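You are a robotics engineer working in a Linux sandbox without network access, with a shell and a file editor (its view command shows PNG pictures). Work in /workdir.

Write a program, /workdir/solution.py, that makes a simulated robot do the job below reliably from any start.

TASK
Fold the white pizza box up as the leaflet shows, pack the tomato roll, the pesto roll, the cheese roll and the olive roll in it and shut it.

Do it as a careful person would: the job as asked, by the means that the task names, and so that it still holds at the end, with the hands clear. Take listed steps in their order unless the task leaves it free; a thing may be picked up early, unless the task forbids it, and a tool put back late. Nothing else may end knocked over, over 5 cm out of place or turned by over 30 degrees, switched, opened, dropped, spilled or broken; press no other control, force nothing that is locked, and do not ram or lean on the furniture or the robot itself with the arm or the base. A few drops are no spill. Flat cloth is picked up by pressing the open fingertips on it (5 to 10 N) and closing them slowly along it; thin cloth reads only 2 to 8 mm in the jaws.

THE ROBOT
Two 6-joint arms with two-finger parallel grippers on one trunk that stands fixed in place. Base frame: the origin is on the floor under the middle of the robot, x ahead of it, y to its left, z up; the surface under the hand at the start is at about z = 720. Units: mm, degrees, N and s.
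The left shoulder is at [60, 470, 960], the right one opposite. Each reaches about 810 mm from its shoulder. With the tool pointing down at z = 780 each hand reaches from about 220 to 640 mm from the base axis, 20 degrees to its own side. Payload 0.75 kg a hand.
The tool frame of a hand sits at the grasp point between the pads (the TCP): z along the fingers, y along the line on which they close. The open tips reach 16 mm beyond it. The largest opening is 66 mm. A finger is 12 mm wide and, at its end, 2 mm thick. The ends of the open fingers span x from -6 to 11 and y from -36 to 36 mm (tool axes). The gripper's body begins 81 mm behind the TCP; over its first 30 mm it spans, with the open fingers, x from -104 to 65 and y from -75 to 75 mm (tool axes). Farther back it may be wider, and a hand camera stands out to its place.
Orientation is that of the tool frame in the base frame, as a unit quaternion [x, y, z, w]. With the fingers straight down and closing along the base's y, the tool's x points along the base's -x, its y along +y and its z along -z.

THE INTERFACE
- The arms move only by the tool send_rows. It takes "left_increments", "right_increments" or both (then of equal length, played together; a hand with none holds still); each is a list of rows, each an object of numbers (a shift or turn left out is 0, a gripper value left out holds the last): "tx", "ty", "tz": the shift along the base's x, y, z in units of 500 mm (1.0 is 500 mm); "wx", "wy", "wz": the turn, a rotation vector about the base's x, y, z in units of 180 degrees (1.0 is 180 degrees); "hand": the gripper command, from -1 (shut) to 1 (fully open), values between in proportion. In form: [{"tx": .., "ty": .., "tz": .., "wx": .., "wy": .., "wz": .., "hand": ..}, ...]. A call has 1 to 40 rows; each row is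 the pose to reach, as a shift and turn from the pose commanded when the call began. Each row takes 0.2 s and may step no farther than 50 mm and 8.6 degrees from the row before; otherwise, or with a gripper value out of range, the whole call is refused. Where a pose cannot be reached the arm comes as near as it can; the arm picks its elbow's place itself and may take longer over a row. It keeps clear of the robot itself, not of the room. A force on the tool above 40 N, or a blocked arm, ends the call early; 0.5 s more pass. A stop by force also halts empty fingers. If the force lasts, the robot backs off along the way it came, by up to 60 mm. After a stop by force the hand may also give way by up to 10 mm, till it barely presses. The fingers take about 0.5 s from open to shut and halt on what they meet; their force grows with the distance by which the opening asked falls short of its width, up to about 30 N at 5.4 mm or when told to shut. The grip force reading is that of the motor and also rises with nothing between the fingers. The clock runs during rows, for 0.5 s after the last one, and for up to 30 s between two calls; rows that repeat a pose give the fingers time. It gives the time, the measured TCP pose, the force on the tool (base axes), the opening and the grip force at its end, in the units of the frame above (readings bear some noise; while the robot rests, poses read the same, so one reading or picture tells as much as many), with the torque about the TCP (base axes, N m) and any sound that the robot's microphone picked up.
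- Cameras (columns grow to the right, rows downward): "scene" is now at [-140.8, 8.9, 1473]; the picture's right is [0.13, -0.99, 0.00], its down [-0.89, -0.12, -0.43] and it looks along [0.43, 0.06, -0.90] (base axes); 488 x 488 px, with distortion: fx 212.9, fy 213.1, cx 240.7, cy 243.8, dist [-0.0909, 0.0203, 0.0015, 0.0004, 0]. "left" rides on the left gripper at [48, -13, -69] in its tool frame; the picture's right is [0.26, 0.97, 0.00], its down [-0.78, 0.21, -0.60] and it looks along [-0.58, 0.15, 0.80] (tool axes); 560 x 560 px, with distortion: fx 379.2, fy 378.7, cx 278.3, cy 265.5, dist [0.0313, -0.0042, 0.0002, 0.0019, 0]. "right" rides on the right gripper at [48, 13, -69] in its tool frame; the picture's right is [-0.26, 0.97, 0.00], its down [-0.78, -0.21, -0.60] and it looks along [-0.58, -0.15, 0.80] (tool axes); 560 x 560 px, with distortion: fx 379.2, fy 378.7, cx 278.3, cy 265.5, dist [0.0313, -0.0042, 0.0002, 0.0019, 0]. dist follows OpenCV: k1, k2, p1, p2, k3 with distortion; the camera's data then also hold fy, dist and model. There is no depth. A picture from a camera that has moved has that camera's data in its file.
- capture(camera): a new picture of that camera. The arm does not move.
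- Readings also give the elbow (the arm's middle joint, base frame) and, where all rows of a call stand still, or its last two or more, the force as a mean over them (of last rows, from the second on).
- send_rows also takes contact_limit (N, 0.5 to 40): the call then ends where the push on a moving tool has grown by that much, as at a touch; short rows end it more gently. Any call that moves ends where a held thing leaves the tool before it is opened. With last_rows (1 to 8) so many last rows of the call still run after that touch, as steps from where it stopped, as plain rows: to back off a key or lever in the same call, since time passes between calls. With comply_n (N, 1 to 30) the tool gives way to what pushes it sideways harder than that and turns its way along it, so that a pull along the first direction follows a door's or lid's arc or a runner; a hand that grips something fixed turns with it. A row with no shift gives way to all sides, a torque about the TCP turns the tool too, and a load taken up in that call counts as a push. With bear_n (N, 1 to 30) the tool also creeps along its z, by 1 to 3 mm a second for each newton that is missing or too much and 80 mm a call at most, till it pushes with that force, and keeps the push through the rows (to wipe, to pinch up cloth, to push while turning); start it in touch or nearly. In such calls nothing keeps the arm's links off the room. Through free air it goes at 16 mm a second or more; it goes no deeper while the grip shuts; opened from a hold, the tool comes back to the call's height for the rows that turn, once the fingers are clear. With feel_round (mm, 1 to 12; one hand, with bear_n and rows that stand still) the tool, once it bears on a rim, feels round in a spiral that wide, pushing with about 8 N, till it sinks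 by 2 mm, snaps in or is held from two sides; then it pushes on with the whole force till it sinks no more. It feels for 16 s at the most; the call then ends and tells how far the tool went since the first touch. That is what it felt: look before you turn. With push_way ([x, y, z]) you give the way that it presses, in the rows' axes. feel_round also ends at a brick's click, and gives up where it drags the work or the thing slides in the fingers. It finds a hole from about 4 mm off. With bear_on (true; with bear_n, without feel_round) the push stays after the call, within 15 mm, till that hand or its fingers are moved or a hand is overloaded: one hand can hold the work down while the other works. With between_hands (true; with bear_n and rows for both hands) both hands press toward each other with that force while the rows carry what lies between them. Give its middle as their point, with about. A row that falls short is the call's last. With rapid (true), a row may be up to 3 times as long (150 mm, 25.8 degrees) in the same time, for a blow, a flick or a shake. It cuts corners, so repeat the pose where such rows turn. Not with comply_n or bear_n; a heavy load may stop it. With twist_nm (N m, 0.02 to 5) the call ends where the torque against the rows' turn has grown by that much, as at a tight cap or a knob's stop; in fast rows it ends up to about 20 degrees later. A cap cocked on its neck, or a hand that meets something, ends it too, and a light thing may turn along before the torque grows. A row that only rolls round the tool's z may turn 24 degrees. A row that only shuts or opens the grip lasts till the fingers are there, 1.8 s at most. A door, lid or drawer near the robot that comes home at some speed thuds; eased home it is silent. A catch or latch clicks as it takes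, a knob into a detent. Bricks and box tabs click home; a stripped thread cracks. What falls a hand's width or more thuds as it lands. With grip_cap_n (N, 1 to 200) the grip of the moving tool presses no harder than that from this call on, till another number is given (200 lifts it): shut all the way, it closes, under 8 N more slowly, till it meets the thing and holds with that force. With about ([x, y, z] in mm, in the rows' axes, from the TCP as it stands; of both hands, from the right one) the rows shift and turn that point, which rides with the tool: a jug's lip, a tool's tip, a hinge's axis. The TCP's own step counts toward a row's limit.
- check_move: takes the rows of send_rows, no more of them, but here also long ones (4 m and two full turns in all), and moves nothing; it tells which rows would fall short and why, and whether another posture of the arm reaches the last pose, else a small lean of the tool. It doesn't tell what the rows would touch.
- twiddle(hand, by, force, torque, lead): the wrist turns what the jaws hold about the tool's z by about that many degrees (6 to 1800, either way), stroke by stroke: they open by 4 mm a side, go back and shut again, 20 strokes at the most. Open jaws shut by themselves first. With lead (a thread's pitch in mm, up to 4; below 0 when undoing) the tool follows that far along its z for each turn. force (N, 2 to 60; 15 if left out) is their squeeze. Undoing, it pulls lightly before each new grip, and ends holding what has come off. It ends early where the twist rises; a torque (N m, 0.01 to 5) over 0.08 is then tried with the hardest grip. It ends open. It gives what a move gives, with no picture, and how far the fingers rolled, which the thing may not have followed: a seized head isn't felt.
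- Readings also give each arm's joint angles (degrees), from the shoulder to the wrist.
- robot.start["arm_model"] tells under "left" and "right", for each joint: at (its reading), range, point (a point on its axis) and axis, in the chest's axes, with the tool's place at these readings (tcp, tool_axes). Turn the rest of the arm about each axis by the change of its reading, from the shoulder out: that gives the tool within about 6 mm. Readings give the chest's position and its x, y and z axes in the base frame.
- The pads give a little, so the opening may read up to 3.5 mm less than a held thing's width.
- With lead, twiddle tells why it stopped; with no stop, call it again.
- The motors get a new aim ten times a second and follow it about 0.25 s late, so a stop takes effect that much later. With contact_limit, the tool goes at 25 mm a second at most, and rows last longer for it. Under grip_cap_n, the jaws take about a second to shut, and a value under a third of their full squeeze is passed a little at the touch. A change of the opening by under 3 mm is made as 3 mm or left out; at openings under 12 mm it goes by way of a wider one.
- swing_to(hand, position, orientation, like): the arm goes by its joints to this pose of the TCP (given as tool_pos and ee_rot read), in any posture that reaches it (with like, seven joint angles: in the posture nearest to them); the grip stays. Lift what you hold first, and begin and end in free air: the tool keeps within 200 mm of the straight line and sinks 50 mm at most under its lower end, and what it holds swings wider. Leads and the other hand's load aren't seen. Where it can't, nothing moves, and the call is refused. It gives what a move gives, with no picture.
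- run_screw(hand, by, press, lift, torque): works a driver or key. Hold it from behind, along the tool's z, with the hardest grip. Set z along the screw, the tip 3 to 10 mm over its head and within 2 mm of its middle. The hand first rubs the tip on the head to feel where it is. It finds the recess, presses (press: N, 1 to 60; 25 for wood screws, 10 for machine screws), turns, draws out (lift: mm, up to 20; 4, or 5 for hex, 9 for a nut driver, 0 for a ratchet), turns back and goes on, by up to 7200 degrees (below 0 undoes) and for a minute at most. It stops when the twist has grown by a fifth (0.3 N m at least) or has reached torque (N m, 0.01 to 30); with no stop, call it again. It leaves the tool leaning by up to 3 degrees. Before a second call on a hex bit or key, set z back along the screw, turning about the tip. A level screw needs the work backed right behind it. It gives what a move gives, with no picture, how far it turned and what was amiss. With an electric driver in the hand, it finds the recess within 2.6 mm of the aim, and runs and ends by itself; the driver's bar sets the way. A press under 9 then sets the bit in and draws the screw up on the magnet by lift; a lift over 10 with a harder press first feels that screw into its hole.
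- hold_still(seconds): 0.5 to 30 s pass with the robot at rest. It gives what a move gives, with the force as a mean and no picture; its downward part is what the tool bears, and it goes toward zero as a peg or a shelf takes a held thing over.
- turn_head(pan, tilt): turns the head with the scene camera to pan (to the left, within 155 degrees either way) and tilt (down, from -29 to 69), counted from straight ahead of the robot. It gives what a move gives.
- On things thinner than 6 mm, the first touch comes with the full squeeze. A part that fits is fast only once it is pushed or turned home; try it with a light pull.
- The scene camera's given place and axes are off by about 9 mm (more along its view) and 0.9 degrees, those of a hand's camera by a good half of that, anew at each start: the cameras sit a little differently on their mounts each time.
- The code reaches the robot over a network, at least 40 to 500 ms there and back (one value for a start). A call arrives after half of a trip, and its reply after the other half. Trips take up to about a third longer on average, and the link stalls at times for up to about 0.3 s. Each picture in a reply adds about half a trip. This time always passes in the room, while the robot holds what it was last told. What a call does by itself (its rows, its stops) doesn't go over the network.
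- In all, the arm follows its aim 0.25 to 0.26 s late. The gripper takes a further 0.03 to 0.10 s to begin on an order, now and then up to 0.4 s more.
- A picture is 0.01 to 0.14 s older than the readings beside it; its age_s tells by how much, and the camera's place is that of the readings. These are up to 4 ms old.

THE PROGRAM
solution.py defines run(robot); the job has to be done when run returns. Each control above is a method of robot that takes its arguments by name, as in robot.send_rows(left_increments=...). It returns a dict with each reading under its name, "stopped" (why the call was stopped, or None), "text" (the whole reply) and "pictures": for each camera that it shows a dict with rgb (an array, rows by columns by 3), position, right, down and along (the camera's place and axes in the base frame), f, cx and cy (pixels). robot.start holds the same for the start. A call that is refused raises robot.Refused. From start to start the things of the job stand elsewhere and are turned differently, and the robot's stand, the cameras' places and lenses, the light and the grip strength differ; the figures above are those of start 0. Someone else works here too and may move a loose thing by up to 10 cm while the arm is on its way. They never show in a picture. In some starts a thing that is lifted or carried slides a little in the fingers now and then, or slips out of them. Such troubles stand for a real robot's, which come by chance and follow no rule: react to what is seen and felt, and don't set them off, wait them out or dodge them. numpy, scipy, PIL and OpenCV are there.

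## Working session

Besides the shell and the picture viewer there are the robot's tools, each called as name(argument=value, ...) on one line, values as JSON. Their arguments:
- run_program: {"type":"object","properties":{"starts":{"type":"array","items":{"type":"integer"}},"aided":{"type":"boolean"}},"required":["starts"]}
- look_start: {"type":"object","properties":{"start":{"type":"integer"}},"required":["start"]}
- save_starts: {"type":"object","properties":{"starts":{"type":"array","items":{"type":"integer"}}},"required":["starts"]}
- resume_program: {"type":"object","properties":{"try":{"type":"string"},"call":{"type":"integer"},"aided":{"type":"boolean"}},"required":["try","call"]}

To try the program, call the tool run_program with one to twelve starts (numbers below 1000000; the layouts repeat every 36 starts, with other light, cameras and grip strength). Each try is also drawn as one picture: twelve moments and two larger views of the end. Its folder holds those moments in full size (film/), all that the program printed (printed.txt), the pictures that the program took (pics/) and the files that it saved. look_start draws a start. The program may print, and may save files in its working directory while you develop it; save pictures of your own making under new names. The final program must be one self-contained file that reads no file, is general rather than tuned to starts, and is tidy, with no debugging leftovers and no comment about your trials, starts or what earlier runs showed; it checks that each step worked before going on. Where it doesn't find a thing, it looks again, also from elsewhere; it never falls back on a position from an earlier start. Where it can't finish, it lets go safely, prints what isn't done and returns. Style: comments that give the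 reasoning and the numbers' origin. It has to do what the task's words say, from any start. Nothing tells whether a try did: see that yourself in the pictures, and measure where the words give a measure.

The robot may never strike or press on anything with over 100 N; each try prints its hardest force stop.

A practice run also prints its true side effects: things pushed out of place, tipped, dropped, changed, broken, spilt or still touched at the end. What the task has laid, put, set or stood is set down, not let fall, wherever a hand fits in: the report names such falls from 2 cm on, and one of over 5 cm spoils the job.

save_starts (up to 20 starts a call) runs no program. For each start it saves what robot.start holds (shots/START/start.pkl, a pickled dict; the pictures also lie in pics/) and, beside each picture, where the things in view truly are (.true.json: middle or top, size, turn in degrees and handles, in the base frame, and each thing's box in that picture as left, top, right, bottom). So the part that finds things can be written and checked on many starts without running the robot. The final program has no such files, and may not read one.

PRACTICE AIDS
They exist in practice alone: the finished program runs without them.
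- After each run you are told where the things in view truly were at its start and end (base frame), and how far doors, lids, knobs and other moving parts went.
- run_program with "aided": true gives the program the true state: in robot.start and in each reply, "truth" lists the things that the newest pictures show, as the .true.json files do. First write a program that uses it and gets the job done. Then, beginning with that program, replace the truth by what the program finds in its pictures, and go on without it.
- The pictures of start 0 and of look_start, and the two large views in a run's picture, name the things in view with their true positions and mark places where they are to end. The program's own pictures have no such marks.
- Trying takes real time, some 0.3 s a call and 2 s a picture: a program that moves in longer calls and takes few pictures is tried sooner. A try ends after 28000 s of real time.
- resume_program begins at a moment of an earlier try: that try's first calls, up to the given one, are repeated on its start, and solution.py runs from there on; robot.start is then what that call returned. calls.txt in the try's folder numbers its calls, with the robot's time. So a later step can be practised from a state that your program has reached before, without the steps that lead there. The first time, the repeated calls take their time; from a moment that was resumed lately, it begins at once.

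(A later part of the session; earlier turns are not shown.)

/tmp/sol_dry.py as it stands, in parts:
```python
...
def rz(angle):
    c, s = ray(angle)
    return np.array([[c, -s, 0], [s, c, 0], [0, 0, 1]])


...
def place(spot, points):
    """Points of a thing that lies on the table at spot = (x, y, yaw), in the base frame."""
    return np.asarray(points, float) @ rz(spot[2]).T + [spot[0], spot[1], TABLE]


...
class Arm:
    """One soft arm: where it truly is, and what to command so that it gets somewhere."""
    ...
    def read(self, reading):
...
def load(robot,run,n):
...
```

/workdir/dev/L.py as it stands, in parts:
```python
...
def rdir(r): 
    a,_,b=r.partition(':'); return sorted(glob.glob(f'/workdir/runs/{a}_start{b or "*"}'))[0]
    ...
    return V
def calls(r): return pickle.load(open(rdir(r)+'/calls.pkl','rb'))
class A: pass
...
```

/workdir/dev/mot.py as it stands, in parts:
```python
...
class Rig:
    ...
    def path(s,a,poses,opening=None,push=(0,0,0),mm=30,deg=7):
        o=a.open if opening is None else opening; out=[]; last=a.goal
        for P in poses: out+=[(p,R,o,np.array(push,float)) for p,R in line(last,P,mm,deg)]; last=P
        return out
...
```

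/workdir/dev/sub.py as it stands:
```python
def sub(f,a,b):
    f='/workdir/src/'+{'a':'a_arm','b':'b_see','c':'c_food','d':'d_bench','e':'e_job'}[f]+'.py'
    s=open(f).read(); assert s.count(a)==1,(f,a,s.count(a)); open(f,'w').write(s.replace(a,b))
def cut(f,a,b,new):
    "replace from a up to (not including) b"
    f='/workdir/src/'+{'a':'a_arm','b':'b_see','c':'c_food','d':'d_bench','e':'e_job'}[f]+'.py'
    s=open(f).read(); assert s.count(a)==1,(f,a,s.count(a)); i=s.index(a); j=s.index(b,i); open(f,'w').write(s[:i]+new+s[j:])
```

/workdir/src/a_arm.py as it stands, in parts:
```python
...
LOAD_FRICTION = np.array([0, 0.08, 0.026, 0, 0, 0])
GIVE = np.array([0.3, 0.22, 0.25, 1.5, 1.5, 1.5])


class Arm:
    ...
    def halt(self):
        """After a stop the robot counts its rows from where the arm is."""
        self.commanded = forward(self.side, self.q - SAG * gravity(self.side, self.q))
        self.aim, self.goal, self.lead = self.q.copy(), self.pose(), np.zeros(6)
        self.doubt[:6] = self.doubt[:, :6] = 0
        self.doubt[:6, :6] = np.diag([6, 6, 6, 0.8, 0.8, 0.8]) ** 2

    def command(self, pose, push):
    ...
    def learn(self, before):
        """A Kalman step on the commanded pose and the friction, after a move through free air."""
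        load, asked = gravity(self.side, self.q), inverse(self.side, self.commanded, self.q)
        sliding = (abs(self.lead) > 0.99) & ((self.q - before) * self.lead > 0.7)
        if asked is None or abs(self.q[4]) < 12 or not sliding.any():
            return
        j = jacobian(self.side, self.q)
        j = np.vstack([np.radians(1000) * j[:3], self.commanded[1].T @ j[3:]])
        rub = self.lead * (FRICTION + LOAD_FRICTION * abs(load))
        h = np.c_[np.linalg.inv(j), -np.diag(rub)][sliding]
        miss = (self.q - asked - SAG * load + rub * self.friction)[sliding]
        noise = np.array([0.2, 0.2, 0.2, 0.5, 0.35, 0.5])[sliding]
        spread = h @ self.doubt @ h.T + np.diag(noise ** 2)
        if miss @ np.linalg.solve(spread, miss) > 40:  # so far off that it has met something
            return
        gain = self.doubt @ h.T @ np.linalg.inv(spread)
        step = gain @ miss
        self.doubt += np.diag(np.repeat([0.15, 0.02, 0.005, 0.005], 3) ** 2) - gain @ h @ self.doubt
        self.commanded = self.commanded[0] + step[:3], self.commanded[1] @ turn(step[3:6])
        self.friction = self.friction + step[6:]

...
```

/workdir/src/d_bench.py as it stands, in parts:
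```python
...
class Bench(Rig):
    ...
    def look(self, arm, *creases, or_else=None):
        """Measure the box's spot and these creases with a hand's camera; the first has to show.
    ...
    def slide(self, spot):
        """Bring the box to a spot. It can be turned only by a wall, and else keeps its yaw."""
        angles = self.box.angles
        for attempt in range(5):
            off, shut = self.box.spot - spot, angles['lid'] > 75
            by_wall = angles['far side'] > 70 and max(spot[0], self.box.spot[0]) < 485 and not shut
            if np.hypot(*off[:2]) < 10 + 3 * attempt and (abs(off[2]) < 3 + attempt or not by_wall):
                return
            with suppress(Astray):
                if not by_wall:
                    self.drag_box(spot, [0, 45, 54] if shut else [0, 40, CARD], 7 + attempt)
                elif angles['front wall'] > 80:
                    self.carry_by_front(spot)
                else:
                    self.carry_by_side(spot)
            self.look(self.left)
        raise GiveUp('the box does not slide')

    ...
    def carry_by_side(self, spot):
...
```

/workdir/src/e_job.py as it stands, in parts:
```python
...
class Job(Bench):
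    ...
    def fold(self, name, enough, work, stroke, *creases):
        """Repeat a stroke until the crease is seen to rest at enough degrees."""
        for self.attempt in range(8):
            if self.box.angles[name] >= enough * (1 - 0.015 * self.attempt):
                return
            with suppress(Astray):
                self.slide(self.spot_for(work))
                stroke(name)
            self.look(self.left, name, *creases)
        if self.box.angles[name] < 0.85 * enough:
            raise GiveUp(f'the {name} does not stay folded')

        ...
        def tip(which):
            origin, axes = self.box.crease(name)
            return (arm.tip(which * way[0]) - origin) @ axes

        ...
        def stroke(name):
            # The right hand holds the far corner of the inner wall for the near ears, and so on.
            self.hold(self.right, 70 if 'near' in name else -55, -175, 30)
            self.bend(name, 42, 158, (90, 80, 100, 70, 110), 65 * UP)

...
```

```bash
cd /workdir; cat > /tmp/e1.py <<'EOF'
exec(open('/workdir/dev/sub.py').read())
sub('d','''                    self.carry_by_side(spot)
            self.look(self.left)
''','''                    self.carry_by_side(spot)
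                self.look(self.left)
''')
sub('e','''                stroke(name)
            self.look(self.left, name, *creases)
''','''                stroke(name)
                self.look(self.left, name, *creases)
''')
EOF
python3 /tmp/e1.py; for s in 73 72; do echo "--- $s"; cat runs/103_start$s/printed.txt | cut -c1-1800; done; cat dev/tr6.py
```

```text
--- 73
 survey_box survey_board 20cal [ 0.1  0.3 -0.2 -2.8 -0.1 -1.2] [393.1 196.6   5.7]; 35cal [ 0.2  0.1  0.2 -0.  -1.3  0.5] [389.8 192.    5.2]; edge 226.0;
== get_ready ck37 t66 [388.0, 190.0] y5 
 39board [ 389. -200.    4.] [385.0, -211.0]; 41board [ 390. -202.    4.] [385.0, -211.0]; drag_board(F27) 55board [ 387. -259.    4.] [381.0, -268.0];
== make_room ck56 t92 [388.0, 190.0] y5 
 58lookl [5 7 1]; drag_box(F21) 69lookl [4 7 0]; nip(F32 max37) 85lookl [5 7 0] FS14/16; sweep(F28 max149) 102lookl [5 6 1] FS88/89 FFE-18/-14 FBE-15/-15; carry_by_side(F13) 114lookl [4 8 0]; nip(F39 max39) 130lookl [4 6 0] NS13/14; carry_by_side(F28) 140lookl [4 7 1]; sweep(F30 max14) 156lookl [4 7 1] NS14/14 NFE1/0 NBE-1/0; sweep(F19 max14) 166lookl [4 7 1] NS14/14 NFE1/0 NBE-1/0; sweep(F19 max14) 176lookl [4 7 1] NS14/14 NFE1/0 NBE-1/0; sweep(F19 max14) 186lookl [4 7 1] NS14/14 NFE1/0 NBE-0/0; sweep(F19 max14) 196lookl [4 7 1] NS14/14 NFE1/0 NBE-1/0; sweep(F19 max14) 206lookl [4 7 1] NS14/14 NFE1/0 NBE-1/0; sweep(F19 max14) 216lookl [4 7 1] NS14/14 NFE1/0 NBE-0/0; sweep(F19 max14) 226lookl [4 6 1] NS14/14 NFE1/0 NBE-0/0;
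FAILED 226 GiveUp('the near side does not stay folded') ['raise_sides:1449', 'fold:1305'] [420.0, 224.0] y-1 FS88 FFE-14 FBE-15 NS14
--- 72
 survey_box survey_board 20cal [ 0.1  0.2 -0.1 -2.6 -0.5 -2. ] [468.7 355.7   6.5]; 35cal [-0.   0.   0.3  0.2 -0.6  1. ] [465.8 351.    6.2]; edge 290.0;
== get_ready ck37 t62 [465.0, 350.0] y6 
 39board [488.  -8. -38.] [478.0, -13.0]; 41board [486. -10. -38.] [478.0, -13.0]; drag_board(F31) 57board [ 397. -308.  -39.] [392.0, -309.0];
== make_room ck58 t97 [465.0, 350.0] y6 
 60lookl [4 6 0]; drag_box(F21) 71lookl [4 5 1]; drag_box(F21) 82lookl [5 6 1]; nip(F33 max12) 98lookl [4 5 0] FS11/12; drag_box(F20) 109lookl [5 5 1]; sweep(F29 max150) 126lookl [4 6 1] FS88/89 FFE-0/-15 FBE-15/-16; carry_by_side(F29) 138lookl [5 6 1];  ! 151 ['fold', 'nip'] stopped in row 2 (left hand): the force on the tool passed i []
 nip(F39 max38) 154lookl [5 7 1] NS15/17; carry_by_side(F24) 164lookl [5 6 1];  ! 175 ['fold', 'sweep'] stopped in row 29 (left hand): the force on the tool passed  []
 sweep(F23 max141) 181lookl [5 6 1] NS83/83 NFE2/-1 NBE-0/-1;
== raise_sides ck183 t353 [419.0, 216.0] y-1 FS86 FFE-15 FBE-16 NS83 NFE-1 NBE-1
 carry_by_side(F24) 193lookl [3 3 1]; bend(F25 max155) 210lookl [4 6 0] NFE86/86; bend(F23 max158) 221lookl [4 6 1] NBE90/89; bend(F27 max153) 239lookl [4 6 1] FFE87/87; bend(F21 max155) 251lookl [4 6 1] FBE89/88;
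== turn_in_ears ck253 t516 [406.0, 245.0] y-1 FS88 FFE87 FBE88 NS82 NFE86 NBE89
 nip(F33 max28) 269lookl [3 6 1] IW7/10; nip(F33 max40) 285lookl [4 5 1] IW15/17; carry_by_side(F27) 295lookl [6 6 1]; 310cal [ 0.1  0.1 -0.1  0.  -0.3  0.8] [388.7  74.2  -0.4];
== start_inner_wall ck310 t616 [385.0, 72.0] y-1 IW17 FS86 FFE87 NS82 NFE86
  ! 332 ['lock_front', 'roll_front'] stopped in row 3 (right hand): the held thing left the tool; []
 roll_front(F35)  ! 345 ['lock_front', 'seat_front']  ['heard: click, click']
 seat_front(F31) 362lookl [5 6 0];
== lock_front ck362 t716 [382.0, 69.0] y-2 FW89 WT90 IW90 FS90 FFE90 FBE88 NS89 NFE90 NBE88
  ! 373 ['fold', 'nip'] stopped in row 17 (left hand): the force on the tool passed  []
 nip(F29 max10) 378lookl [7 6 1] LF9/nan; 382lookr [3 1 0]; 388lookl [6 5 1]; nip(F32 max44) 404lookl [6 6 1] LF19/nan; 407lookl [6 7 1]; lift_lid(F29 max0) 417lookl [7 6 1] BW34/34 L-1/nan LF23/nan;
== raise_back ck417 t826 [417.0, 37.0] y-1 FW90 WT90 IW91 BW34 FS90 FFE90 FBE90 NS89 NFE90 NBE90
 420lookl [7 6 1]; bend(F24 max150) 432lookl [8 8 1] FWG88/nan BW34/nan; 435lookl [6 7 0]; bend(F28 max152) 447lookl [9 8 1] NWG87/nan BW34/nan; 450lookl [6 5 1]; 452lookl [8 8 1] LF1/2 BW33/nan; bend(F22 max128) 463lookl [ 4 10  1] LF78/75;
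== fold_lid_flaps ck467 t962 [415.0, 11.0] y-1 BW33 L-1 LF75 FWG88 NWG87
 469lookr [ 2 -1  1]; 472board [ 404. -304.  -39.] [392.0, -309.0]; move_roll(F28) 488lookr [2 0 1]; 493board [ 396. -306.  -38.] [392.0, -309.0]; move_roll(F29) 509lookr [ 2 -1  1]; 512board [ 403. -305.  -39.] [392.0, -309.0]; move_roll(F27) 528lookr [ 1 -1  1]; 533board [ 395. -307.  -38.] [392.0, -309.0]; move_roll(F25) 549lookr [ 2 -1  1];
== pack ck550 t1095 [415.0, 11.0] y-1 FW89 WT89 IW91 BW33 LF75 FS90 FFE90 NS89 NFE90 NBE90
 552lookl [6 6 1] BW33/33 L-1/-1 LF78/nan; 556lookr [ 1 -2  1];  ! 568 ['close_lid', 'lower'] stopped in row 1 (left hand): the force on the tool passed i []
  ! 569 ['close_lid', 'lower'] stopped in row 2 (left hand): the force on the tool passed i []
  ! 574 ['close_lid', 'lower'] stopped in row 1 (left hand): the force on the tool passed i []
 close_lid(F36) 594lookl [7 8 0] L56/54 BW48/50 LF35/22; 598lookr [ 2 -2  0]; 600lookl [7 5 0]; 604lookr [ 2 -2  0]; survey_box 621lookl [6 4 1]; 625lookl [5 6 1] BW46/50 L58/53 LF54/22; 629lookr [ 2 -3  1];  ! 637 ['close_lid', 'trace'] stopped in row 35 (left hand): the force on the tool passed  []
 close_lid(F23) 667lookl [ 6 34  1] L95/56 BW84/53 LF90/22;
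== shut ck667 t1350 [433.0, -71.0] y2 BW53 L56 LF22 FWG87 FBE92 NS89 NWG87 NFE90 NBE93
 675lookl [7 3 1]; 679lookl [6 6 1];
FAILED 680 GiveUp('the left hand cannot reach [489. -26. 790.]') ['put_board_back:1813', 'slide:1156', 'g:1865', 'drag_box:1180', 'choose:328'] [479.0, -77.0] y-1 FW89 WT88 IW92 BW54 L56 LF22 NS89 NWG87 NFE90 NBE93
exec(open('/workdir/dev/L.py').read())
run,a,b=sys.argv[1],int(sys.argv[2]),int(sys.argv[3])
CK={int(f.split('_')[-1][:-4]):f for f in glob.glob(rdir(run)+'/ck_*.pkl')}
def ck(n): return pickle.load(open(CK[max([k for k in CK if k<=n] or [min(CK)])],'rb'))
S={v:k for k,v in TRUE.items()}
for n,k,f,stack,r,T in calls(run):
    if a<=n<=b and k!='capture':
        o=[]; c=ck(n); spot=c['box'][0]
        for side in ('left','right'):
            arm=Arm.__new__(Arm); arm.side=side; arm.errors=c[side]['errors']; arm.read(r); o+=[((arm.tip()-place(spot,[0,0,0]))@rz(spot[2])).round(),(np.array(r[side+'_contact_force'])@rz(spot[2])).round(),f'g{arm.gap:.0f}']
        print(n,[x for x in stack if x not in('send','play','go')][-1],*o,T.get('',[0,'??',0])[1][:2],T.get('',[0,0,0])[2],*[''.join(w[0] for w in S.get(k,k).split()).upper()+f'{t[0]:.0f}' for k,t in T.items() if t[0] is not None and k in sys.argv[4:]],'CLICK'*r['text'].count('click'))
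```

```bash
cd /workdir; python3 dev/tr6.py 103:73 116 166 'left side'; echo; for s in 72 77 78 79 80 82 86; do python3 - $s <<'EOF'
exec(open('/workdir/dev/L.py').read())
run='103:'+sys.argv[1]
CK={int(f.split('_')[-1][:-4]):f for f in glob.glob(rdir(run)+'/ck_*.pkl')}
def ck(n): return pickle.load(open(CK[max([k for k in CK if k<=n] or [min(CK)])],'rb'))
for n,k,f,stack,r,T in calls(run):
    st=[x for x in stack if x not in('send','play')]
    if k=='send_rows' and (st[-2:]==['sweep','go'] or st[-4:]==['nip','land','touch_down','go']):
        c=ck(n); spot=c['box'][0]
        arm=Arm.__new__(Arm); arm.side='left'; arm.errors=c['left']['errors']; arm.read(r)
        t=[((arm.tip(s)-place(spot,[0,0,0]))@rz(spot[2])) for s in (1,-1)]; t.sort(key=lambda p:abs(p[0]))
        if 'sweep' in st and t[1][2]<20: print(run,n,'sweep outer',t[1],'inner',t[0])
EOF
done
```

```text
117 land [-113.   -8.   26.] [-1.  3.  6.] g66 [-117. -698.  284.] [11.  0.  0.] g66 [442.0, 221.0] 0.0 NS0 
118 touch_down [-118.   -3.   10.] [ 4. -4.  5.] g66 [-117. -698.  284.] [11.  0.  0.] g66 [442.0, 221.0] 0.0 NS0 
119 touch_down [-121.   -1.    3.] [ 4. -3.  6.] g66 [-117. -698.  284.] [11.  1.  1.] g66 [442.0, 221.0] 0.0 NS0 
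120 touch_down [-121.   -0.    2.] [ 6. -5. 19.] g66 [-117. -698.  284.] [10.  0.  2.] g66 [442.0, 221.0] 0.0 NS0 
121 nip [-121.   -0.    3.] [12. -9. 26.] g65 [-117. -698.  284.] [10. -0.  1.] g66 [442.0, 221.0] 0.0 NS0 
122 nip [-122.   -0.    2.] [-8.  6. 20.] g66 [-117. -698.  284.] [11.  0. -0.] g66 [442.0, 221.0] 0.0 NS0 
123 nip [-120.   -0.    2.] [-9.  8. 21.] g60 [-117. -698.  284.] [10.  0. -0.] g66 [441.0, 221.0] 0.0 NS0 
124 nip [-121.   -0.    4.] [-7.  4. 26.] g58 [-117. -698.  284.] [11.  1. -0.] g66 [441.0, 221.0] 0.0 NS6 
125 nip [-115.   -0.   17.] [-22.  13.  30.] g56 [-117. -698.  284.] [11.  0.  0.] g66 [441.0, 221.0] 0.0 NS39 
126 wait [-115.   -1.   19.] [ 0. -1.  1.] g56 [-117. -698.  284.] [ 3. -1.  1.] g66 [443.0, 221.0] 0.0 NS14 
127 nip [-118.   -8.   39.] [13. -7. -9.] g64 [-117. -698.  284.] [ 3. -1.  2.] g66 [443.0, 221.0] 0.0 NS14 
128 nip [-119.   -8.  111.] [-4.  2. -8.] g64 [-117. -698.  284.] [ 2. -0.  1.] g66 [443.0, 221.0] 0.0 NS14 
129 travel [-197.   44.  212.] [ 11. -10.   2.] g64 [-117. -698.  284.] [ 2. -2.  1.] g66 [443.0, 221.0] 0.0 NS14 
131 travel [-197.   46.  212.] [ 12. -10.   0.] g64 [-117. -697.  284.] [ 2. -0.  1.] g66 [443.0, 221.0] 0.0 NS14 
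132 travel [ 99.  -5. 118.] [-27.  12.  -2.] g43 [-117. -697.  284.] [ 3. -0.  1.] g66 [443.0, 221.0] 0.0 NS14 
134 pinch [101.  -6.  48.] [ 5. -3.  4.] g43 [-117. -697.  284.] [ 2. -1.  2.] g66 [443.0, 221.0] 0.0 NS14 
135 grip [101.  -5.  47.] [12. -6.  5.] g2 [-117. -697.  284.] [ 3. -1.  2.] g66 [442.0, 221.0] 0.0 NS14 
136 carry_by_side [79. -4. 47.] [ 24. -12.  -7.] g2 [-117. -697.  284.] [2. 0. 2.] g66 [421.0, 224.0] -1.0 NS14 
137 grip [78. -5. 47.] [ 25. -12.  -6.] g30 [-117. -697.  284.] [ 3. -1.  2.] g66 [421.0, 224.0] -1.0 NS14 
138 rise [ 77. -11. 136.] [-4.  2. -8.] g30 [-117. -697.  284.] [ 3. -1.  1.] g66 [421.0, 224.0] -1.0 NS14 
139 travel [-124.  -95.  212.] [ 14. -16.   1.] g66 [-117. -697.  284.] [ 3. -1.  2.] g66 [421.0, 224.0] -1.0 NS14 
141 travel [-101. -100.  212.] [ 15. -15.   1.] g66 [  35. -130.   74.] [-15. -23.   5.] g66 [421.0, 224.0] -1.0 NS14 
143 land [-101. -100.  212.] [ 14. -15.   2.] g66 [  31. -136.   29.] [-16. -25.   5.] g66 [421.0, 224.0] -1.0 NS14 
144 touch_down [-101. -100.  212.] [ 13. -15.   1.] g66 [  30. -138.   13.] [2. 4. 5.] g66 [421.0, 224.0] -1.0 NS14 
145 touch_down [-101. -100.  212.] [ 12. -14.   2.] g66 [  28. -141.    4.] [3. 5. 6.] g66 [421.0, 224.0] -1.0 NS14 
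146 touch_down [-101. -100.  212.] [ 14. -14.   1.] g66 [  28. -142.    4.] [ 3.  5. 16.] g66 [420.0, 224.0] -1.0 NS14 
147 travel [-132.  -74.  101.] [  9. -10.  -6.] g56 [  28. -142.    4.] [ 2.  3. 16.] g66 [420.0, 224.0] -1.0 NS14 
149 sweep [-129.  -70.   26.] [-7.  8.  6.] g56 [  28. -142.    4.] [ 3.  3. 17.] g66 [420.0, 224.0] -1.0 NS14 
150 sweep [-119.  -71.   26.] [-10.   9.   4.] g56 [  28. -142.    4.] [ 3.  3. 16.] g66 [420.0, 224.0] -1.0 NS14 
151 sweep [-45. -67.  34.] [-11.   9.   6.] g40 [  28. -142.    4.] [ 2.  3. 16.] g66 [420.0, 224.0] -1.0 NS14 
152 wait [-45. -67.  34.] [-10.   8.   4.] g40 [  28. -142.    4.] [ 3.  3. 18.] g66 [420.0, 224.0] -1.0 NS14 
153 sweep [-65. -72.  60.] [ 11. -10.  -9.] g40 [  28. -142.    4.] [ 3.  3. 17.] g66 [420.0, 224.0] -1.0 NS14 
154 sweep [-92. -72. 125.] [ -1.   3. -10.] g40 [  28. -142.    4.] [ 2.  3. 18.] g66 [420.0, 224.0] -1.0 NS14 
155 travel [-195.   46.  213.] [10. -9.  0.] g66 [  28. -142.    4.] [ 2.  3. 17.] g66 [420.0, 224.0] -1.0 NS14 
157 travel [-131.  -71.  101.] [-7. 11.  3.] g56 [  29. -142.    4.] [ 3.  3. 18.] g66 [420.0, 224.0] -1.0 NS14 
159 sweep [-127.  -71.   28.] [-4.  2.  6.] g56 [  29. -142.    4.] [ 2.  3. 17.] g66 [420.0, 224.0] -1.0 NS14 
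160 sweep [-119.  -69.   27.] [-10.  10.   5.] g56 [  29. -142.    4.] [ 2.  3. 18.] g66 [420.0, 224.0] -1.0 NS14 
161 sweep [-44. -65.  34.] [-11.   9.   5.] g40 [  29. -142.    4.] [ 2.  2. 19.] g66 [420.0, 224.0] -1.0 NS14 
162 wait [-44. -65.  33.] [-10.   9.   6.] g40 [  29. -142.    4.] [ 2.  3. 18.] g66 [420.0, 224.0] -1.0 NS14 
163 sweep [-65. -70.  60.] [ 11. -10.  -9.] g40 [  29. -142.    4.] [ 3.  3. 18.] g66 [420.0, 224.0] -1.0 NS14 
164 sweep [-92. -70. 126.] [ -1.   2. -10.] g40 [  29. -142.    3.] [ 2.  2. 17.] g66 [420.0, 224.0] -1.0 NS14 
165 travel [-194.   47.  213.] [ 10. -10.   0.] g66 [  29. -142.    3.] [ 2.  3. 18.] g66 [420.0, 224.0] -1.0 NS14 

103:72 119 sweep outer [158.2 -65.8   5.6] inner [102.9 -64.7  11.4]
103:72 120 sweep outer [148.  -65.8   3.2] inner [ 92.4 -64.4   9.7]
103:72 173 sweep outer [-158.2  -65.3    4.6] inner [-102.5  -64.4   10.4]
103:72 174 sweep outer [-147.5  -66.5    4.4] inner [-91.6 -65.1  10.7]
103:77 132 sweep outer [155.8 -56.    3.3] inner [100.1 -53.6   8.8]
103:77 133 sweep outer [145.9 -55.3   3.6] inner [ 90.1 -52.6   9.4]
103:77 187 sweep outer [-157.   -66.1    3.5] inner [-101.3  -64.4    9.3]
103:77 188 sweep outer [-148.4  -67.9    3.4] inner [-92.5 -66.5   9.5]
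103:78 95 sweep outer [156.  -67.    4.5] inner [100.8 -65.5  10.3]
103:78 96 sweep outer [147.4 -66.9   3.9] inner [ 91.7 -65.4  10.3]
103:78 165 sweep outer [-160.1  -66.9    3.3] inner [-104.4  -66.2    8.8]
103:78 166 sweep outer [-148.8  -67.4    4.4] inner [-93.  -66.2  10.5]
103:79 122 sweep outer [156.1 -51.1   3.6] inner [100.5 -48.7   9. ]
103:79 123 sweep outer [147.7 -51.3   3.6] inner [ 91.7 -48.6   9.3]
103:79 177 sweep outer [-156.   -64.     4.3] inner [-100.3  -62.9    9.7]
103:79 178 sweep outer [-147.8  -65.3    3.4] inner [-91.7 -63.9   9.3]
103:80 117 sweep outer [158.9 -65.2   4.8] inner [103.7 -62.7  10.1]
103:80 118 sweep outer [148.4 -65.9   4.8] inner [ 92.8 -63.2  10.4]
103:80 172 sweep outer [-158.6  -64.9    3.5] inner [-103.   -63.8    8.9]
103:80 173 sweep outer [-148.9  -65.8    3.6] inner [-93.  -64.4   9.8]
103:82 105 sweep outer [158.6 -64.7   3.6] inner [102.8 -63.6   9.3]
103:82 106 sweep outer [148.7 -65.3   2.8] inner [ 92.7 -64.    8.9]
103:82 159 sweep outer [-156.8  -65.4    4. ] inner [-101.2  -64.3    9.9]
103:82 160 sweep outer [-148.2  -66.7    4.1] inner [-92.  -65.3  10.2]
103:86 105 sweep outer [158.3 -51.5   5. ] inner [102.7 -49.2  10.2]
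103:86 106 sweep outer [147.8 -50.4   5.1] inner [ 91.5 -48.4  10.8]
103:86 160 sweep outer [-157.3  -67.8    4.4] inner [-101.7  -66.8   10.2]
103:86 161 sweep outer [-148.6  -69.6    3.8] inner [-92.8 -68.4   9.8]
```

```bash
cd /workdir; python3 - <<'EOF'
exec(open('/workdir/dev/L.py').read())
C=calls('103:73')
for c in C[124:127]: print(c[0],c[1],repr(c[4]['stopped']),c[4]['text'][:900],'\n')
import collections
# all hold_still replies with unusual text
for d in sorted(glob.glob('/workdir/runs/09*')+glob.glob('/workdir/runs/10*')):
    if not os.path.exists(d+'/calls.pkl'): continue
    for c in pickle.load(open(d+'/calls.pkl','rb')):
        if c[1]!='send_rows' and (c[4]['stopped'] or 'passed' in c[4]['text'] or 'gave way' in c[4]['text']): print(d[14:],c[0],c[1],c[3][-2:],repr(c[4]['stopped'])[:100])
EOF
```

```text
125 send_rows None clock: 235.1
left_tool_pos: [335.5, 215.5, 754.4]
left_ee_rot: [0.661, 0.697, -0.205, -0.186]
left_contact_force: [-22.0, 13.0, 30.1]
left_wrist_torque: [0.16, -0.75, 0.03]
left_opening: 55.5
left_grasp_force: 11.0
left_joint angles: [32.9, 42.6, 0.0, 93.7, 19.8, 71.3, -65.2]
left_elbow: [266.9, 336.0, 1141.1]
right_tool_pos: [334.9, -471.1, 1021.5]
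right_ee_rot: [-0.001, 1.0, 0.0, -0.009]
right_contact_force: [11.4, 0.1, 0.5]
right_wrist_torque: [-0.11, -0.39, 0.03]
right_opening: 66.0
right_grasp_force: 0.0
right_joint angles: [-0.2, -14.7, 0.0, 113.1, 0.0, 82.6, -0.4]
right_elbow: [42.1, -470.1, 1264.9]
left joints allow a turn about the tool's z of: [110.0, -240.0]
chest position: [-0.5, -0.2, 959.8]
chest axes: [[1.0, 0.0, 0.0005], [0.0, 1.0, 0.0001], [-0.0005, -0.0001, 1.0]]
head pan, tilt: [-7.1, 47.7] 

126 hold_still None clock: 238.3
left_tool_pos: [335.2, 214.4, 756.0]
left_ee_rot: [0.661, 0.698, -0.206, -0.185]
left_contact_force: [0.1, -0.6, 0.8]
left_mean force: [-0.35, 0.17, 1.31]
left_wrist_torque: [0.04, 0.29, 0.02]
left_opening: 55.5
left_grasp_force: 0.0
left_joint angles: [33.0, 42.4, 0.0, 93.7, 19.9, 71.5, -65.0]
left_elbow: [266.9, 336.0, 1141.1]
right_tool_pos: [334.9, -471.1, 1021.5]
right_ee_rot: [-0.001, 1.0, 0.0, -0.009]
right_contact_force: [3.0, -0.6, 1.2]
right_mean force: [2.49, -0.63, 1.89]
right_wrist_torque: [0.14, 0.25, -0.01]
right_opening: 66.0
right_grasp_force: 0.0
right_joint angles: [-0.2, -14.7, 0.0, 113.1, 0.0, 82.6, -0.4]
right_elbow: [42.1, -470.1, 1264.9]
chest position: [-0.1, -0.1, 959.8]
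chest axes: [[1.0, 0.0, 0.0], [0.0, 1.0, 0.0], [0.0, 0.0, 1.0]]
head pan, tilt: [-7.1, 47.7] 

127 send_rows None clock: 239.8
left_tool_pos: [332.9, 208.1, 776.5]
left_ee_rot: [0.663, 0.694, -0.214, -0.181]
left_contact_force: [13.3, -6.8, -9.3]
left_wrist_torque: [-0.03, -0.38, -0.04]
left_opening: 63.5
left_grasp_force: 0.0
left_joint angles: [33.4, 39.9, 0.0, 93.8, 20.8, 73.7, -64.7]
left_elbow: [259.0, 338.9, 1151.9]
right_tool_pos: [334.9, -471.2, 1021.5]
right_ee_rot: [-0.001, 1.0, 0.0, -0.009]
right_contact_force: [3.1, -0.6, 2.2]
right_wrist_torque: [0.09, 0.25, -0.04]
right_opening: 66.0
right_grasp_force: 0.0
right_joint angles: [-0.2, -14.7, 0.0, 113.1, 0.0, 82.6, -0.4]
right_elbow: [42.1, -470.1, 1264.9]
left joints allow a turn about the tool's z of: [110.0, -240.0]
chest position: [-0.1, -0.1, 959.8]
chest axes: [[1.0, 0.0, 0.0], [0.0, 1.0, 0.0], [0.0, 0.0, 1.0]]
head pan, tilt: [-7.1, 47.7] 
```

```bash
cd /workdir; cat > /tmp/e1.py <<'EOF'
exec(open('/workdir/dev/sub.py').read())
sub('a','''        if miss @ np.linalg.solve(spread, miss) > 40:  # so far off that it has met something
            return
''','''        if miss @ np.linalg.solve(spread, miss) > 40:
            # It has met something, or was stopped unannounced between calls; the next move tells.
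            self.doubt[:6, :6] += HALT_DOUBT
            return
''')
sub('a','''        self.doubt[:6, :6] = np.diag([6, 6, 6, 0.8, 0.8, 0.8]) ** 2
''','''        self.doubt[:6, :6] = HALT_DOUBT
''')
sub('a','''GIVE = np.array([0.3, 0.22, 0.25, 1.5, 1.5, 1.5])
''','''GIVE = np.array([0.3, 0.22, 0.25, 1.5, 1.5, 1.5])
HALT_DOUBT = np.diag([6, 6, 6, 0.8, 0.8, 0.8]) ** 2  # what friction hides of the commanded pose
''')
EOF
python3 /tmp/e1.py; python3 dev/tr6.py 103:72 556 592 'lid' 'back wall' 'lid flap'; echo; cat runs/103_start77/printed.txt | tail -6 | cut -c1-600
```

```text
557 travel [-180.   84.  151.] [-3.  8.  2.] g66 [  9. -79. 129.] [14.  9. -5.] g40 [415.0, 11.0] -1.0 
558 land [-180.   84.  151.] [-4.  9.  3.] g66 [  8. -81.  81.] [5. 2. 4.] g40 [415.0, 11.0] -1.0 
559 touch_down [-180.   84.  151.] [-4.  9.  2.] g66 [  3. -84.  64.] [4. 1. 4.] g40 [415.0, 11.0] -1.0 
560 touch_down [-180.   84.  151.] [-4. 10.  2.] g66 [  0. -86.  57.] [4. 3. 5.] g40 [415.0, 11.0] -1.0 
561 touch_down [-180.   84.  151.] [-2. 10.  2.] g66 [  1. -87.  55.] [ 6.  3. 12.] g40 [415.0, 11.0] -1.0 
562 travel [  1. 344. 229.] [3. 1. 6.] g0 [  1. -87.  55.] [ 5.  3. 13.] g40 [415.0, 11.0] -1.0 LF75 L-1 
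563 close_lid [ -2. 315.  99.] [4. 2. 6.] g0 [  1. -87.  55.] [ 5.  3. 13.] g40 [415.0, 11.0] -1.0 LF75 L-1 
564 trace [ 1. 75. 87.] [-9.  7.  7.] g52 [  1. -87.  55.] [ 5.  3. 11.] g40 [415.0, 11.0] -1.0 L41 BW90 
565 trace [ 4. 70. 75.] [-20.  21.  26.] g61 [  2. -88.  55.] [ 5.  1. 11.] g40 [416.0, 10.0] -1.0 LF76 L70 BW91 
566 close_lid [ 6. 68. 75.] [-13.  12.  21.] g60 [   1. -129.   80.] [ 12.   9. -10.] g40 [418.0, 8.0] -2.0 LF72 BW91 L75 
567 lower [ 6. 67. 75.] [-2.  3. 22.] g60 [   1. -130.   80.] [11.  8. -9.] g40 [418.0, 6.0] -2.0 LF72 BW91 L79 
568 lower [10. 62. 76.] [ 2. -1.  3.] g61 [   0. -130.   81.] [-2. -0.  0.] g40 [422.0, 2.0] -2.0 LF66 BW91 L78 
569 lower [11. 61. 75.] [ 1. -2.  3.] g61 [   0. -130.   81.] [-3.  0.  1.] g40 [423.0, 1.0] -2.0 LF64 BW91 L80 
570 lower [11. 63. 73.] [-10.   9.  32.] g57 [   0. -130.   81.] [-2. -0.  1.] g40 [423.0, 1.0] -2.0 LF63 BW91 L82 
571 close_lid [11. 63. 73.] [-9. 10. 33.] g57 [  -2. -120.   96.] [-4. -2. -8.] g40 [423.0, 1.0] -2.0 LF63 BW91 L82 
572 close_lid [11. 62. 73.] [-8.  9. 32.] g57 [ -0. -83.  84.] [-11.  -9.   6.] g40 [423.0, 1.0] -2.0 LF63 BW91 L82 
573 lower [11. 62. 73.] [-8.  9. 32.] g57 [ -0. -83.  84.] [-11. -10.   5.] g40 [423.0, 1.0] -2.0 LF63 BW91 L82 
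574 lower [11. 60. 74.] [ 4. -3.  1.] g60 [ -0. -84.  79.] [ 1.  0. -1.] g40 [423.0, 0.0] -2.0 LF61 BW91 L83 
575 lower [12. 60. 71.] [-14.  13.  31.] g56 [ -0. -86.  73.] [4. 3. 6.] g40 [423.0, 0.0] -2.0 LF53 BW91 L84 
576 lower [12. 60. 70.] [-15.  14.  30.] g57 [  0. -86.  68.] [3. 1. 7.] g40 [423.0, 0.0] -2.0 LF42 BW91 L86 
577 lower [12. 59. 69.] [-10.  11.  32.] g56 [  1. -86.  66.] [4. 2. 8.] g40 [423.0, 0.0] -2.0 LF36 BW91 L86 
578 lower [12. 59. 69.] [-14.  11.  30.] g56 [  0. -86.  66.] [-4.  0.  4.] g40 [423.0, 0.0] -2.0 LF34 BW91 L86 
579 lower [12. 59. 68.] [-13.  12.  31.] g56 [ -1. -86.  66.] [11.  8. -0.] g40 [423.0, 0.0] -2.0 LF33 BW91 L87 
580 lower [12. 58. 68.] [-15.  12.  29.] g57 [ -0. -86.  66.] [11.  8. -2.] g40 [423.0, 0.0] -2.0 LF33 BW91 L87 
581 close_lid [12. 58. 68.] [-14.  12.  30.] g57 [  -1. -111.   70.] [ 12.   8. -10.] g40 [423.0, 0.0] -2.0 LF38 BW91 L86 
582 lower [13. 58. 67.] [-14.  12.  30.] g56 [  -1. -111.   70.] [11.  9. -9.] g40 [423.0, 0.0] -2.0 LF39 BW91 L86 
583 lower [12. 57. 66.] [-15.  13.  30.] g57 [  -1. -111.   70.] [ 11.   9. -10.] g40 [423.0, 0.0] -2.0 LF39 BW91 L86 
584 lower [12. 57. 66.] [-15.  13.  30.] g57 [  -1. -111.   70.] [ 12.   9. -10.] g40 [423.0, 0.0] -2.0 LF39 BW91 L86 
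585 close_lid [12. 57. 66.] [-14.  12.  30.] g57 [ -1. -70.  75.] [-11.  -9.   4.] g40 [423.0, 0.0] -2.0 LF40 BW91 L86 
586 close_lid [12. 58. 64.] [-8.  9. 32.] g53 [  0. -67.  63.] [-11. -10.  12.] g40 [423.0, 0.0] -2.0 LF15 BW90 L88 
587 close_lid [13. 58. 64.] [-9. 10. 29.] g53 [  0. -67.  61.] [-8. -6. 16.] g40 [423.0, 0.0] -2.0 LF2 BW90 L89 
588 wait [13. 58. 64.] [-9. 10. 30.] g53 [  0. -68.  60.] [-7. -6. 15.] g40 [423.0, 0.0] -2.0 LF-2 BW90 L89 
589 rise [ 10.  61. 171.] [ -0.   0. -10.] g55 [ -0. -67.  61.] [-6. -4. 15.] g40 [423.0, 0.0] -2.0 LF-3 L89 
590 travel [-83. 461. 281.] [14. -1.  3.] g66 [ -0. -67.  60.] [-5. -4. 15.] g40 [423.0, 0.0] -2.0 LF-4 L89 
591 close_lid [-83. 461. 281.] [15. -1.  3.] g66 [  -1. -145.  113.] [12.  8. -7.] g40 [423.0, -3.0] -2.0 LF22 
592 travel [-83. 461. 281.] [14. -1.  2.] g66 [ -81. -479.  282.] [ 7.  1. -0.] g66 [423.0, -3.0] -2.0 L54 LF22 

== pack ck539 t1130 [417.0, 18.0] y0 FW89 WT88 IW91 BW33 LF75 FS90 FFE90 NS89 NFE90 NBE90
 541lookl [ 5 -1 -1] BW33/33 L-1/-1 LF78/75; close_lid(F31) 580lookl [ 3 -1  0] L92/94 BW89/89 LF90/nan;
== shut ck580 t1224 [418.0, 7.0] y-2 WT89 IW91 BW89 L94 FBE90 NS90 NWG88 NFE90 NBE92
 drag_box(F26) 591lookl [ 3 -1  0]; 594board [ 395. -307.   38.] [394.0, -301.0]; drag_board(F36) 608board [ 512. -131.   39.] [510.0, -123.0];
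== put_board_back ck608 t1274 [417.0, 140.0] y-2 FW89 WT89 IW91 L94 LF85 FFE90 NS90 NFE90 NBE90
END [417.0, 140.0] y-2 BW88 L94 FBE90 NS90 NWG88 NBE90
```

```bash
cd /workdir; python3 dev/tr6.py 103:77 542 578 'lid' 'back wall' 'lid flap' 'left lid wing' 'right lid wing'| cut -c1-150; python3 dev/tr6.py 103:72 562 572 'left lid wing' 'right lid wing' 'left side' 'right side' 'left back ear' 'right back ear'| cut -c1-170
```

```text
542 travel [ -0. 168. 142.] [-13.  10.   0.] g66 [  6. -81. 125.] [6. 3. 4.] g40 [417.0, 18.0] 0.0 L-1 LF75 FW88 NW87 BW33 
544 land [ -0. 168. 142.] [-13.  10.   1.] g66 [  5. -81.  81.] [5. 2. 4.] g40 [417.0, 18.0] 0.0 L-1 LF75 FW88 NW87 
545 touch_down [ -0. 168. 142.] [-13.  12.   1.] g66 [ -0. -85.  64.] [5. 2. 4.] g40 [417.0, 18.0] 0.0 L-1 LF75 FW88 NW87 
546 touch_down [ -0. 168. 142.] [-12.  11.   1.] g66 [ -3. -85.  60.] [5. 2. 7.] g40 [417.0, 17.0] 0.0 L-1 LF75 NW87 FW88 
547 touch_down [ -0. 168. 142.] [-12.  12.   2.] g66 [ -3. -85.  59.] [11. 10.  9.] g40 [417.0, 17.0] 0.0 L-1 LF75 NW87 FW88 
548 travel [ -3. 347. 227.] [3. 2. 7.] g0 [ -3. -85.  59.] [12.  8.  9.] g40 [417.0, 17.0] 0.0 LF75 
549 close_lid [ -4. 316.  98.] [2. 1. 6.] g0 [ -3. -85.  59.] [12.  8. 10.] g40 [417.0, 17.0] 0.0 LF75 L-1 FW88 
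550 trace [-2. 75. 86.] [-11.  10.   8.] g53 [ -3. -85.  59.] [10. 10.  8.] g40 [417.0, 17.0] 0.0 L35 BW90 FW88 
551 trace [-2. 73. 60.] [-11.   9.   8.] g60 [ -3. -85.  59.] [10.  9. 10.] g40 [417.0, 17.0] 0.0 BW90 LF75 L58 
552 close_lid [-2. 72. 60.] [-10.   8.   7.] g60 [  -2. -130.   81.] [12. 10. -8.] g40 [416.0, 11.0] -1.0 BW90 L56 LF75 
553 lower [-2. 71. 58.] [ 3. -2.  6.] g60 [  -2. -130.   81.] [12.  9. -9.] g40 [416.0, 11.0] -1.0 BW90 L57 LF75 
554 lower [-2. 71. 55.] [-11.   9.   7.] g60 [  -2. -130.   81.] [11.  8. -8.] g40 [416.0, 11.0] -1.0 BW90 LF75 L62 
555 lower [-2. 70. 53.] [-12.   8.   8.] g60 [  -2. -130.   81.] [12. 10. -9.] g40 [416.0, 11.0] -1.0 BW90 LF75 L65 
556 lower [-2. 69. 52.] [-13.   9.   8.] g60 [  -2. -130.   81.] [ 12.   9. -10.] g40 [416.0, 11.0] -1.0 BW90 LF75 L66 
557 close_lid [-2. 69. 52.] [-12.   9.   9.] g60 [  -1. -118.   99.] [-4. -2. -8.] g40 [416.0, 11.0] -1.0 LF75 BW90 L66 
558 close_lid [-2. 70. 52.] [-12.   8.   7.] g60 [ -1. -85.  84.] [-13. -12.   4.] g40 [416.0, 11.0] -1.0 LF113 BW90 L67 
559 lower [-2. 70. 52.] [-9.  7.  4.] g60 [ -1. -85.  84.] [-12. -12.   5.] g40 [416.0, 11.0] -1.0 LF114 BW90 L68 
560 lower [-2. 70. 54.] [-1.  3. -8.] g60 [ -1. -85.  79.] [3. 0. 5.] g40 [416.0, 11.0] -1.0 LF106 BW90 L66 
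561 lower [-2. 70. 54.] [-14.  12.  10.] g60 [ -2. -87.  71.] [5. 3. 4.] g40 [416.0, 11.0] -1.0 LF104 BW90 L66 
562 lower [-1. 68. 53.] [-13.  10.  12.] g58 [ -1. -88.  64.] [4. 2. 3.] g40 [416.0, 11.0] -1.0 LF103 BW90 L69 
563 lower [-1. 68. 52.] [-12.  10.  13.] g58 [ -1. -90.  60.] [5. 1. 3.] g40 [416.0, 10.0] -1.0 LF103 BW90 L70 
564 lower [ 0. 66. 53.] [-15.  13.  16.] g58 [ -0. -91.  59.] [ 6.  3. -2.] g40 [418.0, 9.0] -1.0 LF104 BW90 L70 
565 lower [ 2. 65. 53.] [-16.  16.  19.] g58 [ -1. -92.  59.] [ 9.  4. -5.] g40 [418.0, 7.0] -2.0 LF105 BW90 L71 
566 lower [ 3. 63. 54.] [-17.  16.  21.] g58 [ -1. -92.  59.] [ 7.  2. -6.] g40 [419.0, 6.0] -2.0 LF107 BW90 L71 
567 close_lid [-0. 66. 40.] [-1.  2.  9.] g58 [  -2. -109.   71.] [13. 10. -9.] g40 [418.0, 6.0] -2.0 BW88 LF89 L91 
568 lower [-0. 66. 40.] [-12.   9.   7.] g56 [  -2. -109.   70.] [13. 10. -8.] g40 [418.0, 6.0] -2.0 BW88 LF86 L93 
569 lower [-2. 68. 40.] [-0.  1. -7.] g56 [  -2. -109.   70.] [13.  9. -9.] g40 [418.0, 7.0] -2.0 BW88 LF86 L93 
570 lower [-2. 69. 42.] [-2.  2. -9.] g55 [  -2. -109.   70.] [12. 11. -9.] g40 [418.0, 7.0] -2.0 BW88 LF86 L93 
571 close_lid [-2. 69. 42.] [-3.  2. -8.] g55 [ -2. -70.  78.] [-12. -11.   5.] g40 [418.0, 7.0] -2.0 BW88 LF86 L93 
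572 close_lid [-2. 69. 42.] [-2.  2. -8.] g55 [ -2. -68.  58.] [-11. -11.   7.] g40 [418.0, 7.0] -2.0 BW88 LF86 L94 
573 close_lid [-2. 69. 42.] [-2.  2. -8.] g55 [ -2. -68.  55.] [-2. -2.  9.] g40 [418.0, 7.0] -2.0 BW89 LF86 L94 
574 wait [-2. 69. 42.] [-3.  2. -9.] g55 [ -2. -68.  55.] [-3. -5.  9.] g40 [418.0, 7.0] -2.0 BW89 LF86 L94 
575 rise [ -5.  68. 153.] [-1. -1. -9.] g55 [ -2. -68.  55.] [-4. -4. 10.] g40 [418.0, 7.0] -2.0 LF86 L94 FW88 NW88 
576 travel [-93. 451. 284.] [15. -0.  1.] g66 [ -1. -68.  55.] [-4. -4. 10.] g40 [418.0, 7.0] -2.0 LF86 L94 FW88 NW88 
577 close_lid [-93. 451. 284.] [16. -0.  2.] g66 [  -2. -144.  114.] [10.  6. -8.] g40 [418.0, 7.0] -2.0 LF86 L94 FW88 NW88 
578 travel [-93. 451. 284.] [15. -0.  1.] g66 [ -81. -488.  283.] [14.  1.  4.] g66 [418.0, 7.0] -2.0 
562 travel [  1. 344. 229.] [3. 1. 6.] g0 [  1. -87.  55.] [ 5.  3. 13.] g40 [415.0, 11.0] -1.0 FS90 NS89 FBE90 
563 close_lid [ -2. 315.  99.] [4. 2. 6.] g0 [  1. -87.  55.] [ 5.  3. 13.] g40 [415.0, 11.0] -1.0 NW87 FS90 FW88 
564 trace [ 1. 75. 87.] [-9.  7.  7.] g52 [  1. -87.  55.] [ 5.  3. 11.] g40 [415.0, 11.0] -1.0 NBE90 FBE90 NW87 
565 trace [ 4. 70. 75.] [-20.  21.  26.] g61 [  2. -88.  55.] [ 5.  1. 11.] g40 [416.0, 10.0] -1.0 FBE107 NBE108 
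566 close_lid [ 6. 68. 75.] [-13.  12.  21.] g60 [   1. -129.   80.] [ 12.   9. -10.] g40 [418.0, 8.0] -2.0 NBE110 FBE110 
567 lower [ 6. 67. 75.] [-2.  3. 22.] g60 [   1. -130.   80.] [11.  8. -9.] g40 [418.0, 6.0] -2.0 NBE110 FBE109 
568 lower [10. 62. 76.] [ 2. -1.  3.] g61 [   0. -130.   81.] [-2. -0.  0.] g40 [422.0, 2.0] -2.0 NBE109 FBE109 
569 lower [11. 61. 75.] [ 1. -2.  3.] g61 [   0. -130.   81.] [-3.  0.  1.] g40 [423.0, 1.0] -2.0 NBE98 FBE98 
570 lower [11. 63. 73.] [-10.   9.  32.] g57 [   0. -130.   81.] [-2. -0.  1.] g40 [423.0, 1.0] -2.0 NBE94 FBE94 
571 close_lid [11. 63. 73.] [-9. 10. 33.] g57 [  -2. -120.   96.] [-4. -2. -8.] g40 [423.0, 1.0] -2.0 NBE94 FBE94 
572 close_lid [11. 62. 73.] [-8.  9. 32.] g57 [ -0. -83.  84.] [-11.  -9.   6.] g40 [423.0, 1.0] -2.0 NBE94 FBE94 
```

```bash
cd /workdir; ls runs/103_start72 runs/103_start72/film | head -120 | tr '\n' ' '; grep -n -E '^ *(56[3-9]|57[0-9])' runs/103_start72/calls.txt | cut -c1-150 | head
```

```text
runs/103_start72: calls.pkl calls.txt ck_109.pkl ck_126.pkl ck_138.pkl ck_154.pkl ck_164.pkl ck_181.pkl ck_183.pkl ck_193.pkl ck_210.pkl ck_221.pkl ck_239.pkl ck_251.pkl ck_253.pkl ck_269.pkl ck_285.pkl ck_295.pkl ck_310.pkl ck_362.pkl ck_37.pkl ck_378.pkl ck_382.pkl ck_388.pkl ck_404.pkl ck_407.pkl ck_417.pkl ck_420.pkl ck_432.pkl ck_435.pkl ck_447.pkl ck_450.pkl ck_452.pkl ck_463.pkl ck_467.pkl ck_469.pkl ck_488.pkl ck_509.pkl ck_528.pkl ck_549.pkl ck_550.pkl ck_552.pkl ck_556.pkl ck_58.pkl ck_594.pkl ck_598.pkl ck_60.pkl ck_600.pkl ck_604.pkl ck_621.pkl ck_625.pkl ck_629.pkl ck_667.pkl ck_675.pkl ck_679.pkl ck_71.pkl ck_82.pkl ck_98.pkl film film.png pics printed.txt solution.py views.pkl  runs/103_start72/film: 00_0s.png 01_41s.png 02_72s.png 03_128s.png 04_216s.png 05_339s.png 06_471s.png 07_658s.png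 08_812s.png 09_1003s.png 10_1181s.png 11_1378s.png 563:563 1132.8 s send_rows
564:564 1141.5 s send_rows
565:565 1142.9 s send_rows
566:566 1144.9 s send_rows
567:567 1145.7 s send_rows
568:568 1147.0 s send_rows
569:569 1148.3 s send_rows
570:570 1149.9 s send_rows
571:571 1150.9 s send_rows
572:572 1153.5 s send_rows
```

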